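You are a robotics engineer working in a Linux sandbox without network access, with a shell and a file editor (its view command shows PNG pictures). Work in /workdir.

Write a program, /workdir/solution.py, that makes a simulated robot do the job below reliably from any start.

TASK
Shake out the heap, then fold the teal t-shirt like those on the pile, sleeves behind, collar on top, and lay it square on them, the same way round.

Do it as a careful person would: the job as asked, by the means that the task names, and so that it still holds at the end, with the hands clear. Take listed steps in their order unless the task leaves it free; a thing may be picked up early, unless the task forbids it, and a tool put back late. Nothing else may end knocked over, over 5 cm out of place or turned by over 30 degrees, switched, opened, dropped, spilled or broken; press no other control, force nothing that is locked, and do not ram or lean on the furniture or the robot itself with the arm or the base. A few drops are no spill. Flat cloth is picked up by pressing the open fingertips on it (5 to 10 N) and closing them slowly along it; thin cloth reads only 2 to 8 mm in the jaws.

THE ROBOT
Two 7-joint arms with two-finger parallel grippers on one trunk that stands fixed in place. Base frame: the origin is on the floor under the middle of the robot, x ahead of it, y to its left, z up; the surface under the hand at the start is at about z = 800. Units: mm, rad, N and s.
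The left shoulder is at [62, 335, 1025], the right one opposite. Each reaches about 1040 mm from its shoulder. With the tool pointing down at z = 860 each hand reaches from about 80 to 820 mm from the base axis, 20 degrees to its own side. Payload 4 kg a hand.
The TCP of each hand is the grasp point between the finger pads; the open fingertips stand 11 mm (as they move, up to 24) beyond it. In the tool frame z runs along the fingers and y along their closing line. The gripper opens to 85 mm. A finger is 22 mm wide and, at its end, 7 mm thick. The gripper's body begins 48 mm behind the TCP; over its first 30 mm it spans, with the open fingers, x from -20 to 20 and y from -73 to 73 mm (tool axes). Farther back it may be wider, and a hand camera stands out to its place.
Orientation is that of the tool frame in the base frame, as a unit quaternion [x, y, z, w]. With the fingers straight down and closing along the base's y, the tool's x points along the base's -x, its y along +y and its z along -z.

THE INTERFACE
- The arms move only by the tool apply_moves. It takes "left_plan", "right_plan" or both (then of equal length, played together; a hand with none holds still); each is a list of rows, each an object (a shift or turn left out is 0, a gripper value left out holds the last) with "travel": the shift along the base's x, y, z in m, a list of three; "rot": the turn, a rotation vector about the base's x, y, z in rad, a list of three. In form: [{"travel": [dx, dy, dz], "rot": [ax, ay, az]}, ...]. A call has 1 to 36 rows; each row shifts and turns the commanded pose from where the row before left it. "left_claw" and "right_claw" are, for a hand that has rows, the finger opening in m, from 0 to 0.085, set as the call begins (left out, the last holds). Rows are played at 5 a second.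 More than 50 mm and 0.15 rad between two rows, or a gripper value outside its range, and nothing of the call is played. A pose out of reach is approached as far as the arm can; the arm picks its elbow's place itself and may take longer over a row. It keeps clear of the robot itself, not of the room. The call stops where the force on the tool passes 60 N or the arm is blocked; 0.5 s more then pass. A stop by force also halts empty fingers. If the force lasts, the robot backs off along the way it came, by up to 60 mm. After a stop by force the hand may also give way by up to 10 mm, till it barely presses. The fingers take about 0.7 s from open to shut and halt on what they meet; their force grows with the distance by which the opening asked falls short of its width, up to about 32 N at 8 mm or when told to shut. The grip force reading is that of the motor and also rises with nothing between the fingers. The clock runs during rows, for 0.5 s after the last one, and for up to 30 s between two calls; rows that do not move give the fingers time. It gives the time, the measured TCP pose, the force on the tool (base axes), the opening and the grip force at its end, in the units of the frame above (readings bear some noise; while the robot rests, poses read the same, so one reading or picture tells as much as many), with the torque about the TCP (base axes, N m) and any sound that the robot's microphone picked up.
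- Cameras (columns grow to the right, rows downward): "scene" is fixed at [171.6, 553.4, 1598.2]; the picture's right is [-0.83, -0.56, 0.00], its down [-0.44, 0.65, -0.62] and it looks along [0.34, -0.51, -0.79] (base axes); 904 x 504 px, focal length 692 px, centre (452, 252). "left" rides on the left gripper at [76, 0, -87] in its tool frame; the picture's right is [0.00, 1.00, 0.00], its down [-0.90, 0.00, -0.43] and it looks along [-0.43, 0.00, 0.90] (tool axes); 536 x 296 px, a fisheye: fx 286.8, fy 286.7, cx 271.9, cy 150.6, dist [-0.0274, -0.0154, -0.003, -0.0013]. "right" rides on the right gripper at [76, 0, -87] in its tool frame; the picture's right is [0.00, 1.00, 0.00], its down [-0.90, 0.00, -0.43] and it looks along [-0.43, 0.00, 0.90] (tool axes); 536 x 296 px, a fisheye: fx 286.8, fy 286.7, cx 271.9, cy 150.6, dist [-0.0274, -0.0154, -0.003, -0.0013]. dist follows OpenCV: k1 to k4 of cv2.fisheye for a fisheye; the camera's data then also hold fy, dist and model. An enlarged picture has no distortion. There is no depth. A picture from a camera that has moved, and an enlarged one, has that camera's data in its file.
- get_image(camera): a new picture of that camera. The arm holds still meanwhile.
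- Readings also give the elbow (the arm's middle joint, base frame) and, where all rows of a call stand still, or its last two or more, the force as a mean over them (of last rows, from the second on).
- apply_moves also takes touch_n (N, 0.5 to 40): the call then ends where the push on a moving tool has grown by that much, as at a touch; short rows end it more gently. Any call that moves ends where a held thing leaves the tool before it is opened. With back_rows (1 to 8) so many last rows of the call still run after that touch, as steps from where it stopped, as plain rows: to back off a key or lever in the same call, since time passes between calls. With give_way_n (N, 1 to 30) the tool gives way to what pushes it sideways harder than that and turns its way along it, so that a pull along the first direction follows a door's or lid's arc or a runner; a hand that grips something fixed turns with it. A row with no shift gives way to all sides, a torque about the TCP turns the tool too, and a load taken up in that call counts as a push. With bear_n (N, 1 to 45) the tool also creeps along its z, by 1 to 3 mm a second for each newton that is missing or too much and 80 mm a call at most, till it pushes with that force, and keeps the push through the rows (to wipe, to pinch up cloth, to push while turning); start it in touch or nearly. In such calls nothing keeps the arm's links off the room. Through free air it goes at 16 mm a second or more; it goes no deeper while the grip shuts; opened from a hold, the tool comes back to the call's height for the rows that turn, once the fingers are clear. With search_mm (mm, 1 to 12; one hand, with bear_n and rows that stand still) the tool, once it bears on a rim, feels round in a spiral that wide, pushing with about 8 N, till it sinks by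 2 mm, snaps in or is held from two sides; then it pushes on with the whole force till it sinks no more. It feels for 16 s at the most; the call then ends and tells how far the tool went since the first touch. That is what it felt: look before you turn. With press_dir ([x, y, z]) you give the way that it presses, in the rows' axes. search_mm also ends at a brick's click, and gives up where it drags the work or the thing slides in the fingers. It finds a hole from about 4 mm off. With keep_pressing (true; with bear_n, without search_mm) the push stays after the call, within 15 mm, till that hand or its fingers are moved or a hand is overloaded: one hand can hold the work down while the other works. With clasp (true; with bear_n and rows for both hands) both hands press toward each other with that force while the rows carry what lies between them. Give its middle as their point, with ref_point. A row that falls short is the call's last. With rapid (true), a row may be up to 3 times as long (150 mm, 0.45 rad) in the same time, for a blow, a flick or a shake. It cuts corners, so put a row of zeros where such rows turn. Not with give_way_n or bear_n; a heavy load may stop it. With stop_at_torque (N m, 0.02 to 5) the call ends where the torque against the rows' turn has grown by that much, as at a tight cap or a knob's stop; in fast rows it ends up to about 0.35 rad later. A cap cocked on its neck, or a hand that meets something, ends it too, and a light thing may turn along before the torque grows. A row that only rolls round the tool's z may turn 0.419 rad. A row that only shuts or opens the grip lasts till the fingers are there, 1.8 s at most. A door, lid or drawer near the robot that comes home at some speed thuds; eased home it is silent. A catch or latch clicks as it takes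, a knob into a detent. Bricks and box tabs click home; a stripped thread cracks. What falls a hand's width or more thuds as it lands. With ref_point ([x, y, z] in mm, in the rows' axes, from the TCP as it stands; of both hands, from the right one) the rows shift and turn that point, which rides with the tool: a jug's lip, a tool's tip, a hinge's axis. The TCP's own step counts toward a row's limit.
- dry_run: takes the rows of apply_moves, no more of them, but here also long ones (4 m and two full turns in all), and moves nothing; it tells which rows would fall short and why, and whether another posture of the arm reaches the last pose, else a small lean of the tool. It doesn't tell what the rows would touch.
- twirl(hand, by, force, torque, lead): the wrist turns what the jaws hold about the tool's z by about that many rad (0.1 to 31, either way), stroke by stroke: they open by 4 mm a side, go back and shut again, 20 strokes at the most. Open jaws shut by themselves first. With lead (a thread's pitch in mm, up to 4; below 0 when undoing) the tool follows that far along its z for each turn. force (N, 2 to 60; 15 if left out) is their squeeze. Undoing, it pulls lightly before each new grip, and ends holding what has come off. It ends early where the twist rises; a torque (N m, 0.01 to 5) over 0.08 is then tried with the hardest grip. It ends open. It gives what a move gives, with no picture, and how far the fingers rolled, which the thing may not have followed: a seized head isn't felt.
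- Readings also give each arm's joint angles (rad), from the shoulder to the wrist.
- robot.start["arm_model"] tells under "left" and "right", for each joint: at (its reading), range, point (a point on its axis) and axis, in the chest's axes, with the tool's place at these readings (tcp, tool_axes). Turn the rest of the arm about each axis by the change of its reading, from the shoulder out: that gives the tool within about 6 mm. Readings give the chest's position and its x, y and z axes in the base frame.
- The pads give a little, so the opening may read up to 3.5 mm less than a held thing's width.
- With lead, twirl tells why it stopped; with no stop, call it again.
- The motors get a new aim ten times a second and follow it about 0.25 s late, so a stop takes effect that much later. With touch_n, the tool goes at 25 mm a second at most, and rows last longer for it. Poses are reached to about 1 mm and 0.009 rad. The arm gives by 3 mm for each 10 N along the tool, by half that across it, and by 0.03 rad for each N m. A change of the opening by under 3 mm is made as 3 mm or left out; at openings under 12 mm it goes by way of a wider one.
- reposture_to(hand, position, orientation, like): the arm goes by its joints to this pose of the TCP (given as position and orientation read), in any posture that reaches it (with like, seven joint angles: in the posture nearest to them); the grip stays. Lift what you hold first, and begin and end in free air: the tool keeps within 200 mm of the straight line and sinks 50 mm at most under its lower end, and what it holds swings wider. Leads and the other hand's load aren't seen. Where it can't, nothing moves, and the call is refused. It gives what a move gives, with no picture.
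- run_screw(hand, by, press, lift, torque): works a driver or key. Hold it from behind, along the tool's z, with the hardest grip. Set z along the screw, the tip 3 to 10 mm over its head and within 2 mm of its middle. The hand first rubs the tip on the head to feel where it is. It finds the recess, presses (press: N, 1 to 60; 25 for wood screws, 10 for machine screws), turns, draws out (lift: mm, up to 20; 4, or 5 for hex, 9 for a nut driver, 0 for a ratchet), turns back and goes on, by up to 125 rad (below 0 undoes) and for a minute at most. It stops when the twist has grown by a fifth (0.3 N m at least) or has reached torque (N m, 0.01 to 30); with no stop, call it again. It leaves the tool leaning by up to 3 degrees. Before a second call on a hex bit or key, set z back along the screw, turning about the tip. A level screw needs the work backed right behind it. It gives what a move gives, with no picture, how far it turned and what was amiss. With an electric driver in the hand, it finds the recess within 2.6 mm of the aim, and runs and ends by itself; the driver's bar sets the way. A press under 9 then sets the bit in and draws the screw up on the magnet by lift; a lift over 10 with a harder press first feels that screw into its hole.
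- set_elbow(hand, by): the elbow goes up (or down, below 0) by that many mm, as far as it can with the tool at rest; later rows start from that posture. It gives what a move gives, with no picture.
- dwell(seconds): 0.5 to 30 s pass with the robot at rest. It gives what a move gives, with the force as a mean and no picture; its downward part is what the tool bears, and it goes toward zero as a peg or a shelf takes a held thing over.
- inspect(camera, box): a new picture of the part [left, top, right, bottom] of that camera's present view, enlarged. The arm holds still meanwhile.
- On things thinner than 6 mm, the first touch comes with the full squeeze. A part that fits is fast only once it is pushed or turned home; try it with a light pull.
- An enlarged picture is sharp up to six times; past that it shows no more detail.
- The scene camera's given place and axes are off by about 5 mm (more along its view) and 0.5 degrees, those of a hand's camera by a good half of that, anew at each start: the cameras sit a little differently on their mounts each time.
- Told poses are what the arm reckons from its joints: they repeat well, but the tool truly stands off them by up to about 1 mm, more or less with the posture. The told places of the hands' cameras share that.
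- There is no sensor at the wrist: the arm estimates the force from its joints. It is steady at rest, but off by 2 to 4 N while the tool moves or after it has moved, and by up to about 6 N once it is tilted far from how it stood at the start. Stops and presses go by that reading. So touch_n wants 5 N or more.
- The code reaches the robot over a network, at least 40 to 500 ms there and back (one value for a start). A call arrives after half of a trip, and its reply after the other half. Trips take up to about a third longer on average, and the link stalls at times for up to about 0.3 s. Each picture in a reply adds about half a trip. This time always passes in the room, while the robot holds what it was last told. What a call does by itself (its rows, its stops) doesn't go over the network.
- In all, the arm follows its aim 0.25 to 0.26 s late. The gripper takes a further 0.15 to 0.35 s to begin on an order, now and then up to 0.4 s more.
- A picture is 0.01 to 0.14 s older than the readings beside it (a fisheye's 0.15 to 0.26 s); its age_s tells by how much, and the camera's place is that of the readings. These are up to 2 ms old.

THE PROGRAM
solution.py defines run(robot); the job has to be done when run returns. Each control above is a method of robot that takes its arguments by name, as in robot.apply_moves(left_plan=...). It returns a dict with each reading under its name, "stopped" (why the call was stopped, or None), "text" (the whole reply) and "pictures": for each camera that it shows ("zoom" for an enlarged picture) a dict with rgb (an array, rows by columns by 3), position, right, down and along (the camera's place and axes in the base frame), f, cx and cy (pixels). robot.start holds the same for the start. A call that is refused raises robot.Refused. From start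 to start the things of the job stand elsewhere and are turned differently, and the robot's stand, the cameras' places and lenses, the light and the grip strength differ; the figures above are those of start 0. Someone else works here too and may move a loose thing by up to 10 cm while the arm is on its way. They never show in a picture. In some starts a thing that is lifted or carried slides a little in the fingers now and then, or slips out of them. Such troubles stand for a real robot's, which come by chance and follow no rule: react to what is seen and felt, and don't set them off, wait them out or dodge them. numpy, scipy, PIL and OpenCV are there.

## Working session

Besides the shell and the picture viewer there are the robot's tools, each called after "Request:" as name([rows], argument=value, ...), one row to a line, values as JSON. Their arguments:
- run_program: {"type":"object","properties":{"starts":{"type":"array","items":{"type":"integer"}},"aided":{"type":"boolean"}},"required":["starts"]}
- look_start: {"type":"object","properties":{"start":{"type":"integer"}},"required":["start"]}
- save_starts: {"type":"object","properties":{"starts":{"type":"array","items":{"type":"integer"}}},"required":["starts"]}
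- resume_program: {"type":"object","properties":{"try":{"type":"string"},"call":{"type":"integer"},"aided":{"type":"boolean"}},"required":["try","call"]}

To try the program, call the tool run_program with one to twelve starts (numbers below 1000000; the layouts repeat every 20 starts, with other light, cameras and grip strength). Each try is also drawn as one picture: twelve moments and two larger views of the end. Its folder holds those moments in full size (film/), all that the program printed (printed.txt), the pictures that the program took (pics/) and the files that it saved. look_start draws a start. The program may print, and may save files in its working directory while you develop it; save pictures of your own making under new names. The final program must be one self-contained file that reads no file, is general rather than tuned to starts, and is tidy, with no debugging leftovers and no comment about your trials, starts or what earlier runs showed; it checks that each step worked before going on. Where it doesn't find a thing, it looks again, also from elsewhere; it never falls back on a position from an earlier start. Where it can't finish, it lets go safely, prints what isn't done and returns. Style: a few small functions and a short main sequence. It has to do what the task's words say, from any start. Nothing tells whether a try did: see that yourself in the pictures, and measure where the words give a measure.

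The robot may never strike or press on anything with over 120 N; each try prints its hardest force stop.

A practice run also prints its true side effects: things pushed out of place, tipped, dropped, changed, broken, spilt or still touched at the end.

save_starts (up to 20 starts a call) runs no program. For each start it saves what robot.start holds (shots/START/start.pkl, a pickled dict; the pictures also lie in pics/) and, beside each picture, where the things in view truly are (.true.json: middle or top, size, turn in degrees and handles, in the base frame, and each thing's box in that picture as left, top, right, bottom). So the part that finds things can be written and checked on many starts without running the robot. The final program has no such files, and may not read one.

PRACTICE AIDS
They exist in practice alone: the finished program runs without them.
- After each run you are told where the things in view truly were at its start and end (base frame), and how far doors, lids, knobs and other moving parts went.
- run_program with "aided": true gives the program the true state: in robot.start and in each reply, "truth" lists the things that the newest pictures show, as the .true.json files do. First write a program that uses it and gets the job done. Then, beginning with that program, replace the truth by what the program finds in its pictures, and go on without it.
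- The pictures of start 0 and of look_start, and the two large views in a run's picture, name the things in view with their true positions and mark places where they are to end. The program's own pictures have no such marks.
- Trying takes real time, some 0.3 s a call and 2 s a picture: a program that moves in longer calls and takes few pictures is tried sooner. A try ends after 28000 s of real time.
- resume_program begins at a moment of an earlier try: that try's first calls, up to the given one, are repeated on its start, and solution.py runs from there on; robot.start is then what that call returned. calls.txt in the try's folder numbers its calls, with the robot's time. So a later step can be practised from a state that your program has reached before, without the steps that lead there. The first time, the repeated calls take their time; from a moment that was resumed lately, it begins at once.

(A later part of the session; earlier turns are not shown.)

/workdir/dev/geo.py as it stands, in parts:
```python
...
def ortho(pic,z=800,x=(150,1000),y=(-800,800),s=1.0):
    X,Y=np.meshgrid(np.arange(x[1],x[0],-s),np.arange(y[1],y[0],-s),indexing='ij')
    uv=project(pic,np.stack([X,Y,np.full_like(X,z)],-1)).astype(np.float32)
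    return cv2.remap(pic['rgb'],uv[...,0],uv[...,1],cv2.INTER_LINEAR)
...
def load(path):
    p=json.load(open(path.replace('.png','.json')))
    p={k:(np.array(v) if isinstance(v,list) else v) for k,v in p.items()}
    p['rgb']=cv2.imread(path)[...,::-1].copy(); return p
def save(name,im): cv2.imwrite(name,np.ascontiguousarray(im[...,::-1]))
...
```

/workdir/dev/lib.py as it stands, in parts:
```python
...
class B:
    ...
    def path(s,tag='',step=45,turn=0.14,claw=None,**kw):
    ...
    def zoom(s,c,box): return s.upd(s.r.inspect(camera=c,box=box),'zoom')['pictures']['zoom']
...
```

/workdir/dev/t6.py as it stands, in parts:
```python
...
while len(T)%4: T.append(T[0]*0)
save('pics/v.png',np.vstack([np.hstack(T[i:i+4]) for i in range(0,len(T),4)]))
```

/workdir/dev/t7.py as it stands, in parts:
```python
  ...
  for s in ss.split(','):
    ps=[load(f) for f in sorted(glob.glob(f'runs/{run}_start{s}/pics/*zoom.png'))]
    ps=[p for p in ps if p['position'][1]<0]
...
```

```bash
cd /workdir && for r in 011 012; do for d in runs/${r}_start*; do echo "== $d"; awk '/^#/{split($2,a,"=");t=a[2];next} /^      q|TRUTH|^  |^Trace|^Runtime/{next} {printf "%s[%d] ", $0, t}' $d/log.txt | sed -e 's/{[^}]*}//' -e 's/FOLD.*BUNDLE/…BUNDLE/' -e 's/SPAN /S/g' | cut -c1-900; echo; done; done
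```

```text
== runs/011_start0
1 , {'opening': 80, 'inside': 35, 'roll': 0, 'force': 7, 'steps': 1, 'follow': 0}, {'opening': 56, 'inside': 24, 'roll': 14, 'force': 7, 'steps': 1, 'follow': 0}, {'opening': 70, 'inside': 30, 'roll': 10, 'force': 10, 'steps': 3, 'follow': 0}], 'release': 50}[0] FIT 28940 False 0.208 [405. 140. 190.][18] CREASED 0.413 [553. 241. 109.  19.   0.][18] OP shake_out[18] S218 2.8[49] S438 3.1[75] S482 2.5[103] STRETCH 482 503 [-0.8, -0.6, -1.0] [1.4, 2.7, 0.0][107] FIT 91224 False 0.635 [554. 280. 141.][125] CREASED 0.962 [590. 293. 143.   1. 127.][125] OP spread[125] SHOULDERS 288 2.5 3.1[135] FIT 135840 False 0.931 [523.  95. 266.][164] OP spread[164] SHOULDERS 308 2.5 3.1[173] FIT 138324 False 0.96 [520.  87. 266.][203] …BUNDLE 233 158 64[291] 

== runs/011_start1
0 , {'opening': 70, 'inside': 30, 'roll': 10, 'force': 7, 'steps': 1, 'follow': 0}, {'opening': 80, 'inside': 35, 'roll': 0, 'force': 7, 'steps': 1, 'follow': 0}, {'opening': 56, 'inside': 24, 'roll': 14, 'force': 7, 'steps': 1, 'follow': 0}], 'release': 50}[0] FIT 28092 False 0.202 [395. 124. 190.][19] CREASED 0.398 [518. 219. 132.  42.  -0.][19] OP shake_out[19] S225 2.4[51] S433 3.6[81] S443 2.9[108] STRETCH 444 491 [-0.1, -3.5, 0.3] [0.5, 3.3, 0.3][113] FIT 94708 False 0.662 [564. 274. 137.][131] CREASED 0.938 [598. 284. 133.  -1. 130.][131] OP spread[131] SHOULDERS 268 3.1 2.9[142] FIT 130936 False 0.908 [511.  91. 263.][174] OP spread[174] SHOULDERS 308 2.9 2.9[184] FIT 135960 False 0.938 [521.  81. 265.][215] …BUNDLE 231 153 56[305] 

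== runs/011_start11
6 , {'opening': 70, 'inside': 30, 'roll': 10, 'force': 7, 'steps': 1, 'follow': 0}, {'opening': 80, 'inside': 35, 'roll': 0, 'force': 7, 'steps': 1, 'follow': 0}, {'opening': 56, 'inside': 24, 'roll': 14, 'force': 7, 'steps': 1, 'follow': 0}], 'release': 50}[0] FIT 27456 False 0.197 [396. 128. 190.][17] CREASED 0.392 [ 445.   56.  302. -148.    0.][17] OP shake_out[17] S220 2.4[46] S409 3.2[71] S421 2.8[93] STRETCH 422 454 [-0.8, -2.9, -1.2] [-0.4, 2.6, 0.6][98] FIT 85248 False 0.605 [556. 268. 137.][116] CREASED 0.917 [598. 284. 137.  -0. 120.][116] OP corners [[446.0, 105.0], [719.0, 11.0]][116] STRETCH 284 339 [1.0, -5.0, 0.0] [0.8, 3.1, 0.2][131] FIT 93932 True 0.663 [721. 227. 349.][149] CREASED 0.832 [469. 278. 292. 142.  11.][149] OP shake_out[149] S418 2.8[182] S425 3.6[207] STRETCH 428 468 [1.1, -5.7, 0.3] [-0.2, 4.4, 0.8][211] FIT 107136 False 0.756 [703. 224.  -0.][228] CREASE

== runs/011_start13
8 , {'opening': 56, 'inside': 24, 'roll': 14, 'force': 7, 'steps': 1, 'follow': 0}, {'opening': 70, 'inside': 30, 'roll': 10, 'force': 10, 'steps': 3, 'follow': 0}, {'opening': 56, 'inside': 24, 'roll': 0, 'force': 10, 'steps': 3, 'follow': 1}], 'release': 50}[0] FIT 27480 False 0.197 [397. 130. 190.][19] CREASED 0.392 [ 432.   65.  170. -100.    0.][19] OP shake_out[19] S217 2.3[49] S394 4.4[75] S397 3.6[99] STRETCH 398 430 [0.4, -2.8, 1.8] [-0.1, 3.2, -2.1][104] FIT 74684 True 0.531 [611. 102. 229.][121] CREASED 0.803 [694. 222. 172.  11.  72.][121] OP corners [[710.0, 434.0], [557.0, 52.0]][121] STRETCH 416 466 [1.3, -1.6, 1.5] [0.7, 2.7, -1.1][134] FIT 69720 False 0.494 [607. 149. 222.][152] CREASED 0.842 [691. 271. 145.  -1.  85.][152] OP shake_out[152] S439 3.6[181] S412 3.1[207] STRETCH 415 455 [-0.1, -0.4, 1.4] [-0.5, 1.1, -1.6][212] FIT 72072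 False 0.505 [554. 322. 139.][230] CR

== runs/011_start14
11 , {'opening': 62, 'inside': 26, 'roll': 0, 'force': 7, 'steps': 1, 'follow': 0}, {'opening': 70, 'inside': 30, 'roll': 10, 'force': 7, 'steps': 1, 'follow': 0}, {'opening': 80, 'inside': 35, 'roll': 0, 'force': 7, 'steps': 1, 'follow': 0}], 'release': 50}[0] FIT 27052 False 0.195 [391. 126. 190.][18] CREASED 0.389 [584. 155. 308.  38.   0.][18] OP shake_out[18] S169 2.8[50] S429 3.2[76] S436 3.2[102] STRETCH 436 485 [-0.1, -1.2, -1.0] [0.6, 3.1, 1.1][108] FIT 76612 False 0.541 [550. 150. 218.][125] CREASED 0.913 [622. 259. 150.   1. 100.][125] OP corners [[518.0, 51.0], [713.0, 15.0]][125] STRETCH 190 224 [0.5, -0.6, -1.4] [0.5, 2.1, 0.1][141] FIT 82436 True 0.586 [694. 199.  -8.][160] CREASED 0.856 [538. 202. 124. -86. 108.][160] OP shake_out[160] S449 2.4[193] S446 2.8[221] STRETCH 449 489 [1.3, -0.8, -0.4] [1.3, 3.4, 0.2][226] FIT 111276 False 0.785 [708. 248.   4.][243] CREASED 0.

== runs/011_start2
2 , {'opening': 56, 'inside': 24, 'roll': 14, 'force': 7, 'steps': 1, 'follow': 0}, {'opening': 70, 'inside': 30, 'roll': 10, 'force': 10, 'steps': 3, 'follow': 0}, {'opening': 56, 'inside': 24, 'roll': 0, 'force': 10, 'steps': 3, 'follow': 1}], 'release': 30}[0] FIT 28256 False 0.203 [402. 137. 190.][21] CREASED 0.402 [ 380.  162.  132. -138.    1.][21] OP shake_out[21] S213 3.1[50] S435 2.4[76] S455 3.1[100] STRETCH 455 514 [-0.6, -3.5, 0.6] [-0.6, 3.4, -1.2][104] FIT 77984 False 0.552 [566. 189. 224.][120] CREASED 0.918 [639. 341. 138.   2.  88.][120] OP corners [[485.0, 166.0], [726.0, 13.0]][120] STRETCH 284 340 [-1.1, -1.3, 0.8] [0.0, 3.3, -1.5][135] FIT 99972 True 0.687 [698. 209. 337.][152] CREASED 0.909 [556. 297. 110. -99. 179.][152] OP shake_out[152] S403 4.4[185] S375 3.1[210] STRETCH 378 438 [-1.1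, -1.1, 0.1] [-1.6, 4.5, -1.0][216] FIT 74420 False 0.53 [580. 347. 136.][232] 

== runs/011_start3
3 , {'opening': 70, 'inside': 30, 'roll': 10, 'force': 10, 'steps': 3, 'follow': 0}, {'opening': 56, 'inside': 24, 'roll': 0, 'force': 10, 'steps': 3, 'follow': 1}, {'opening': 62, 'inside': 26, 'roll': 0, 'force': 7, 'steps': 1, 'follow': 0}], 'release': 50}[0] FIT 27988 False 0.201 [394. 128. 190.][19] CREASED 0.4 [644.  75. 310.  40.   0.][19] OP shake_out[19] S229 2.4[49] S412 4.0[78] S426 2.8[102] STRETCH 427 486 [1.3, -4.0, -1.8] [1.1, 4.8, -3.9][107] FIT 83332 False 0.593 [570. 261. 133.][123] CREASED 0.907 [617. 283. 132.  -3. 113.][123] OP corners [[445.0, 128.0], [718.0, -7.0]][123] STRETCH 299 357 [1.5, -3.8, -1.4] [0.0, 5.0, -3.1][140] FIT 103188 True 0.717 [567. 123. 252.][158] CREASED 0.825 [ 567.  281.  109. -103.  190.][158] OP shake_out[158] S432 2.4[193] S437 2.8[218] STRETCH 440 491 [0.3, -5.0, -0.7] [-1.5, 6.1, -2.8][222] FIT 87004 False 0.592 [549. 173. 224.][239] CR

== runs/011_start4
4 , {'opening': 56, 'inside': 24, 'roll': 0, 'force': 10, 'steps': 3, 'follow': 1}, {'opening': 62, 'inside': 26, 'roll': 0, 'force': 7, 'steps': 1, 'follow': 0}, {'opening': 70, 'inside': 30, 'roll': 10, 'force': 7, 'steps': 1, 'follow': 0}], 'release': 50}[0] FIT 28300 False 0.203 [403. 141. 190.][18] CREASED 0.401 [558. 236. 110.  20.   0.][18] OP shake_out[18] S215 2.3[46] S447 2.3[69] S480 2.3[93] STRETCH 480 520 [0.5, -0.2, 0.6] [0.9, 0.3, 1.2][97] FIT 88664 False 0.618 [555. 276. 139.][114] CREASED 0.961 [591. 286. 142.  -0. 128.][114] OP spread[114] SHOULDERS 288 2.3 2.7[124] FIT 135592 False 0.942 [513.  97. 265.][153] FOLD 1 [94 94] [223.  90.] 3.0 3.4[161] EDGE [526. 100. 263.] [88. 87.] [236. 153.][171] FOLD -1 [101. 102.] [224.  55.] 2.3 2.3[180] EDGE [505.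 107. 262.] [96. 95.] [96. 95.][189] HEM 421 [313. 312.] 3.0 2.3[196] TypeError: 'NoneType' object is not subscriptable[

== runs/011_start5
5 , {'opening': 62, 'inside': 26, 'roll': 0, 'force': 7, 'steps': 1, 'follow': 0}, {'opening': 70, 'inside': 30, 'roll': 10, 'force': 7, 'steps': 1, 'follow': 0}, {'opening': 80, 'inside': 35, 'roll': 0, 'force': 7, 'steps': 1, 'follow': 0}], 'release': 30}[0] FIT 27444 False 0.197 [394. 130. 190.][17] CREASED 0.391 [574. 162. 312.  42.   0.][17] OP shake_out[17] S215 2.2[46] S468 2.2[71] S485 3.0[97] STRETCH 486 506 [-1.0, -1.7, -0.8] [-0.4, 1.0, -0.8][101] FIT 88868 False 0.622 [556. 294. 140.][120] CREASED 0.959 [593. 301. 141.  -0. 126.][120] OP spread[120] SHOULDERS 278 2.2 3.0[129] FIT 135888 False 0.939 [522. 101. 264.][159] …BUNDLE 240 157 67[241] 

== runs/011_start6
7 , {'opening': 80, 'inside': 35, 'roll': 0, 'force': 7, 'steps': 1, 'follow': 0}, {'opening': 56, 'inside': 24, 'roll': 14, 'force': 7, 'steps': 1, 'follow': 0}, {'opening': 70, 'inside': 30, 'roll': 10, 'force': 10, 'steps': 3, 'follow': 0}], 'release': 30}[0] FIT 28416 False 0.204 [406. 139. 190.][18] CREASED 0.402 [561. 247. 108.  18.   0.][18] OP shake_out[18] S213 3.1[53] S443 2.3[82] S448 3.1[111] STRETCH 448 496 [0.0, -3.7, 1.5] [-0.9, 3.2, -1.3][115] FIT 77844 False 0.53 [567. 324. 141.][134] CREASED 0.901 [684. 349. 132.   3.  53.][134] OP corners [[599.0, 490.0], [732.0, 13.0]][134] STRETCH 495 515 [1.2, -4.5, 0.3] [-0.2, 2.9, -1.3][148] FIT 84616 False 0.586 [603. 293. 140.][169] CREASED 0.931 [640. 301. 140.  -1. 123.][169] OP spread[169] SHOULDERS 278 3.1 3.1[180] FIT 134332 False 0.929 [519.  94. 263.][212] OP spread[212] SHOULDERS 308 2.7 3.1[223] FIT 136128 False 0.939 [

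== runs/011_start7
9 , {'opening': 70, 'inside': 30, 'roll': 10, 'force': 10, 'steps': 3, 'follow': 0}, {'opening': 56, 'inside': 24, 'roll': 0, 'force': 10, 'steps': 3, 'follow': 1}, {'opening': 62, 'inside': 26, 'roll': 0, 'force': 7, 'steps': 1, 'follow': 0}], 'release': 50}[0] FIT 28748 False 0.207 [403. 140. 190.][18] CREASED 0.411 [558. 244. 108.  18.  -0.][18] OP shake_out[18] S190 2.7[55] S439 2.3[85] S474 2.3[114] STRETCH 475 515 [0.1, -2.1, -1.8] [0.3, 3.3, 0.6][118] FIT 89472 False 0.622 [546. 294. 142.][139] CREASED 0.947 [579. 303. 144.   3. 132.][139] OP spread[139] SHOULDERS 298 2.3 2.7[150] FIT 137552 False 0.951 [526.  97. 268.][182] …BUNDLE 234 154 53[275] TROUBLE the left hand fell short[294] <run_path>.Trouble: the left hand fell short[297] [297] During handling of the above exception, another exception occurred:[297] [297] <run_path>.Trouble: stopped in row 2 (right hand): the force on

== runs/011_start8
10 , {'opening': 56, 'inside': 24, 'roll': 0, 'force': 10, 'steps': 3, 'follow': 1}, {'opening': 62, 'inside': 26, 'roll': 0, 'force': 7, 'steps': 1, 'follow': 0}, {'opening': 70, 'inside': 30, 'roll': 10, 'force': 7, 'steps': 1, 'follow': 0}], 'release': 30}[0] FIT 28692 False 0.206 [408. 133. 190.][18] CREASED 0.406 [ 564.  -46.  312. -138.    1.][18] OP shake_out[18] S208 3.2[54] S426 2.0[82] S468 2.8[110] STRETCH 468 508 [1.1, -3.2, -1.8] [-1.8, 1.0, -2.1][115] FIT 103220 False 0.716 [555. 303. 139.][135] CREASED 0.966 [566. 309. 138.   3. 149.][135] OP spread[135] SHOULDERS 308 3.2 3.2[147] FIT 137952 False 0.945 [527.  85. 267.][177] FOLD 1 [94 94] [253.  98.] 3.2 1.6[188] TROUBLE the right hand holds no cloth[192] FIT 111256 False 0.773 [530.  88. 266.][201] CREASED 0.958 [541.  82. 264.  -3. 102.][201] OP shake_out[201] S410 2.4[238] S430 2.4[269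] STRETCH 432 492 [1.1, -4.4, -2.2

== runs/012_start10
1 [0] OP shake_out right 10.4[36] S212 3.6[58] S411 3.6[85] S450 2.9[113] S447 3.6[142] S454 3.1[170] S458 2.9[199] STRETCHED 474[204] FIT 89352 False 0.622 [546. 270. 142.][223] CREASED 0.95 [578. 281. 146.   4. 127.][223] OP spread 288 3.1 3.1[234] FIT 139088 False 0.957 [520.  90. 265.][265] …BUNDLE [519. 101. 267.] [223. 193.] 0.895[336] PILE [[446.5, -262.2], 2.4, [225.6, 189.3], [437.3, -261.5], 837.7][345] PICK 62 4.7 7.5[366] LIFTED 3.9 6.8[368] CHECK [[-18.0, 7.0], [13.0, 5.0]] [221. 201.] 0.856 1316.0 [-28.   1.][396] TROUBLE 396 the shirt does not lie smooth on the pile[396] OP shake_out right 3.6[420] S320 2.3[444] S478 2.9[474] STRETCHED 502[479] [480] 

== runs/012_start11
10 [0] OP shake_out right 5.2[36] S220 2.4[56] S453 3.6[80] S450 2.4[105] S446 3.6[131] S440 2.4[155] S448 3.6[178] STRETCHED 510[183] FIT 73488 False 0.523 [567. 155. 221.][199] CREASED 0.842 [621. 264. 148.   4. 111.][199] TROUBLE 200 the shirt does not lie flat[199] OP shake_out right 5.2[223] S247 2.8[243] S478 2.8[265] STRETCHED 501[270] FIT 87804 False 0.609 [552. 286. 140.][287] CREASED 0.955 [590. 295. 143.   2. 122.][287] OP spread 278 2.4 2.8[298] FIT 135276 False 0.94 [512. 103. 264.][325] …BUNDLE [509. 121. 263.] [227. 184.] 0.908[378] PILE [[450.3, -316.5], 9.6, [227.2, 187.9], [442.1, -316.9], 845.2][383] PICK 56 6.0 7.6[408] LIFTED 4.8 7.1[410] CHECK [[-18.0, 22.0], [23.0, 12.0]] [232. 221.] 0.695 1068.0 False[435] TROUBLE 435 the shirt is not square on the pile[435] OP shake_out right 6.9[458] S249 2.4[478] [480] 

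== runs/012_start12
2 [0] OP shake_out right 8.3[31] S247 2.3[51] S407 2.1[78] S447 3.9[104] S438 2.1[129] S423 3.6[153] S435 2.3[178] STRETCHED 504[182] FIT 64748 False 0.464 [580. 317. 134.][199] CREASED 0.777 [663. 331. 129.  -5.  81.][199] TROUBLE 199 the shirt does not lie flat[199] OP shake_out left 3.6[222] S351 2.9[241] S424 2.3[268] S454 2.9[295] S475 2.3[321] STRETCHED 514[325] FIT 89520 False 0.625 [558. 283. 141.][344] CREASED 0.963 [594. 297. 139.  -1. 126.][344] OP spread 278 2.3 2.9[353] FIT 138556 False 0.954 [511. 100. 264.][385] …BUNDLE [494. 107. 265.] [222. 200.] 0.89[441] PILE [[444.8, -214.0], 0.6, [225.5, 188.7], [434.2, -214.2], 842.0][446] PICK 56 7.5 6.0[464] LIFTED 6.8 5.2[465] [480] 

== runs/012_start13
11 [0] OP shake_out right 4.4[38] S228 2.3[56] S457 2.9[79] S463 2.3[103] S467 2.9[129] S467 2.3[154] STRETCHED 508[157] FIT 85524 False 0.595 [561. 277. 142.][175] CREASED 0.946 [600. 291. 142.   2. 119.][175] OP spread 258 3.1 3.1[185] FIT 126592 False 0.884 [513. 106. 262.][210] OP spread 308 3.9 2.9[222] FIT 134784 False 0.941 [514.  82. 268.][247] …BUNDLE [507.  99. 269.] [234. 201.] 0.89[309] PILE [[472.2, -278.3], 0.6, [226.7, 189.1], [463.3, -277.5], 835.7][314] PICK 62 7.5 8.3[330] LIFTED 7.3 8.1[331] CHECK [[-29.0, 12.0], [3.0, -0.0]] [202. 201.] 0.928 384.0 [-13.  11.][357] TROUBLE 358 the shirt is not square on the pile[357] OP shake_out right 3.9[381] S314 2.1[402] S459 3.1[427] S452 2.1[453] [480] 

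== runs/012_start15
3 [0] OP shake_out right 8.5[37] S245 3.6[60] S407 2.9[89] S422 3.2[117] S404 3.2[147] S430 3.2[179] S431 2.9[208] STRETCHED 505[214] FIT 74568 False 0.519 [569. 317. 137.][233] CREASED 0.881 [670. 315. 133.   0.  67.][233] TROUBLE 234 the shirt does not lie flat[233] OP shake_out right 5.9[264] S265 3.2[287] S450 2.9[318] S474 2.3[348] STRETCHED 514[353] FIT 88868 False 0.617 [557. 277. 140.][374] CREASED 0.957 [594. 288. 142.  -0. 125.][374] OP spread 288 2.3 2.3[385] FIT 137448 False 0.944 [516.  97. 266.][416] FOLD 1 [92. 92.] [200.  91.] 4.0 3.2[427] FIRST 0.949 [524.  97. 263. 357.  89.][440] FOLD -1 [ 99. 102.] [230.  68.] 2.0 1.6[451] STRIP [503. 107. 265.] [433. 207.] 0.898[464] HEM [340. 331.] 3.2 2.3[475] [480] 

== runs/012_start16
4 [0] OP shake_out right 3.2[32] S218 2.7[53] S457 2.4[76] S470 2.7[101] S479 2.7[129] STRETCHED 502[133] FIT 91296 False 0.631 [547. 271. 142.][150] CREASED 0.956 [583. 287. 143.   2. 129.][150] OP spread 288 2.7 3.2[159] FIT 136220 False 0.943 [528.  91. 267.][188] …BUNDLE [526.  97. 266.] [232. 191.] 0.853[250] PILE [[457.2, -312.0], 11.3, [227.8, 187.8], [446.8, -313.2], 847.2][256] PICK 56 2.7 4.4[275] LIFTED 2.7 4.1[276] CHECK [[-20.0, 26.0], [8.0, 17.0]] [215. 231.] 0.759 176.0 [-14. -21.][300] TROUBLE 301 the shirt is not square on the pile[300] OP shake_out right 7.1[322] S292 2.7[343] S447 2.7[371] S454 2.0[398] S465 1.5[422] TROUBLE 429 stopped in row 9 (right hand): the held thing left the tool; the commanded pose is now the measured one[428] OP shake_out left 7.1[451] S224 2.7[475] [483] 

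== runs/012_start17
5 [0] OP shake_out right 4.0[32] S193 7.7[53] S319 4.5[78] S379 3.5[103] S430 2.4[127] S463 2.9[150] S472 2.4[173] STRETCHED 514[177] FIT 104716 True 0.716 [563. 303. 139.][194] CREASED 0.939 [569. 305. 139.   0. 153.][194] OP spread 308 2.9 2.9[204] FIT 138932 True 0.95 [528.  86. 267.][231] OP hem [[693.0, 404.0], [403.0, 402.0]][231] STRETCHED 307[245] FIT 138932 False 0.94 [470. 182. 188.][262] OP spread 308 3.2 4.5[270] FIT 138076 False 0.95 [532.  77. 269.][297] …BUNDLE [535.  93. 269.] [230. 189.] 0.93[354] PILE [[455.0, -318.5], 0.0, [224.0, 187.0], [446.3, -318.2], 839.4][359] PICK 62 6.1 6.4[375] LIFTED 5.1 6.1[376] CHECK [[-37.0, 9.0], [53.0, 26.0]] [240. 222.] 0.814 2440.0 False[401] TROUBLE 401 the shirt is not square on the pile[401] OP shake_out right 4.8[421] S315 3.2[441] S457 3.2[466] [481] 

== runs/012_start18
6 [0] OP shake_out right 3.6[36] S204 2.9[55] S456 2.0[81] S438 3.2[105] S421 3.2[130] S443 3.2[156] S440 2.9[184] STRETCHED 503[189] FIT 107364 False 0.735 [560. 294. 139.][205] CREASED 0.95 [560. 293. 141.  -1. 169.][205] OP spread 308 2.3 3.2[215] FIT 138608 False 0.947 [530.  88. 266.][244] …BUNDLE [514. 109. 263.] [226. 190.] 0.9[300] PILE [[450.0, -257.0], 0.0, [226.0, 188.0], [440.5, -255.8], 835.6][306] PICK 56 26.5 7.6[329] LIFTED 5.6 6.8[331] CHECK [[-17.0, 9.0], [31.0, 19.0]] [240. 216.] 0.739 2604.0 False[354] TROUBLE 354 the shirt is not square on the pile[354] OP shake_out right 6.5[378] S323 3.2[399] S435 3.2[428] S436 4.9[454] S427 3.6[479] [480] 

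== runs/012_start19
7 [0] OP shake_out right 8.0[34] S249 2.0[54] S446 2.4[80] S458 3.6[106] S456 2.4[132] S466 2.8[159] STRETCHED 496[163] FIT 98572 True 0.681 [557. 300. 141.][182] CREASED 0.946 [565. 302. 140.   1. 142.][182] OP spread 308 2.4 2.4[192] FIT 131152 True 0.905 [527.  93. 264.][219] OP hem [[712.0, 389.0], [432.0, 419.0]][219] TROUBLE 223 the right hand fell short[223] OP shake_out right 3.6[245] S236 3.6[265] S438 2.8[290] S372 2.4[314] S417 2.8[337] S419 2.8[362] S425 2.8[386] STRETCHED 458[390] FIT 94568 False 0.657 [712. 257.  -2.][407] CREASED 0.938 [671. 247. 184.  -0.  47.][407] OP hem [[467.0, 418.0], [444.0, 127.0]][407] STRETCHED 305[420] FIT 129616 True 0.91 [460. 246. 176.][439] OP spread 308 2.8 2.4[449] FIT 138200 True 0.97 [529.  96. 270.][475] OP hem [[681.0, 394.0], [389.0, 408.0]][475] [480] 

== runs/012_start2
8 [0] OP shake_out right 4.1[35] S232 2.4[57] S446 2.4[81] S474 2.7[107] STRETCHED 514[113] FIT 105732 True 0.723 [551. 299. 141.][131] CREASED 0.947 [559. 297. 141.  -0. 158.][131] OP spread 308 3.1 2.4[141] FIT 135416 True 0.945 [518.  94. 270.][169] OP hem [[667.0, 415.0], [397.0, 405.0]][169] STRETCHED 288[186] FIT 127680 False 0.894 [453. 201. 183.][205] OP spread 308 3.1 2.7[213] FIT 133640 False 0.933 [529.  89. 273.][241] OP spread 308 3.1 3.7[251] FIT 132620 False 0.924 [514.  84. 269.][280] OP spread 308 3.1 4.1[290] REFUSED reposture_to it found no way there; nothing moved[319] TROUBLE 320 it found no way there; nothing moved[319] REFUSED reposture_to it found no way there; nothing moved[324] TROUBLE 325 it found no way there; nothing moved[324] REFUSED reposture_to it found no way there; nothing moved[329] TROUBLE 329 it found no way there; nothing moved[329] REFUSED repostur

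== runs/012_start3
9 [0] OP shake_out right 4.0[34] S226 2.4[55] S455 2.8[81] S429 3.2[108] S421 2.0[135] S427 2.8[159] S427 4.0[186] STRETCHED 484[191] FIT 79524 False 0.542 [540. 186. 225.][208] CREASED 0.913 [681. 339. 123.  -2.  43.][208] TROUBLE 209 the shirt does not lie flat[208] OP shake_out right 4.4[233] S231 2.4[254] S456 4.0[284] S442 2.8[311] S395 3.2[339] S413 2.4[364] S440 3.6[391] STRETCHED 482[396] FIT 84600 False 0.555 [618. 142. 261.][420] CREASED 0.895 [721. 357. 115.   1.   4.][420] TROUBLE 420 the shirt does not lie flat[420] OP shake_out right 3.6[442] S286 2.4[462] [479] 

== runs/012_start9
0 [0] OP shake_out right 8.8[39] TROUBLE 64 the left hand holds no cloth[64] OP shake_out right 4.8[111] S367 2.8[134] S400 2.8[166] S350 2.8[195] S417 2.4[225] S415 2.8[254] S425 2.8[283] STRETCHED 485[288] FIT 78788 True 0.559 [571. 156. 225.][307] CREASED 0.896 [676. 137. 229.  -1.  63.][307] TROUBLE 307 the shirt does not lie flat[307] OP shake_out left 2.4[333] S356 3.6[357] S401 3.6[386] S400 3.2[415] S420 2.4[443] S431 2.8[472] [483] 
```

```bash
cd /workdir && cat > dev/tops.py <<'EOF'
import sys,glob,os; sys.path.insert(0,'dev')
from geo import *
run,ss,sc,skip,n=sys.argv[1],sys.argv[2].split(','),float(sys.argv[3]),int(sys.argv[4]),int(sys.argv[5])
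R=[]
for s in ss:
    fs=sorted(glob.glob(f'runs/{run}_start{s}/pics/*zoom.png'))[skip:skip+n]
    T=[]
    for f in fs:
        im=ortho(load(f),805,x=(270,800),y=(-100,580),s=sc).copy()
        cv2.putText(im,s+':'+os.path.basename(f)[:3],(5,15),0,0.5,(255,255,255),1); T.append(im)
    while len(T)<n: T.append(T[0]*0)
    R.append(np.hstack(T))
save('pics/v.png',np.vstack(R))
EOF
python3 dev/tops.py 012 11,12,15,3,13 2.6 1 7
```

```text
(no output)
```

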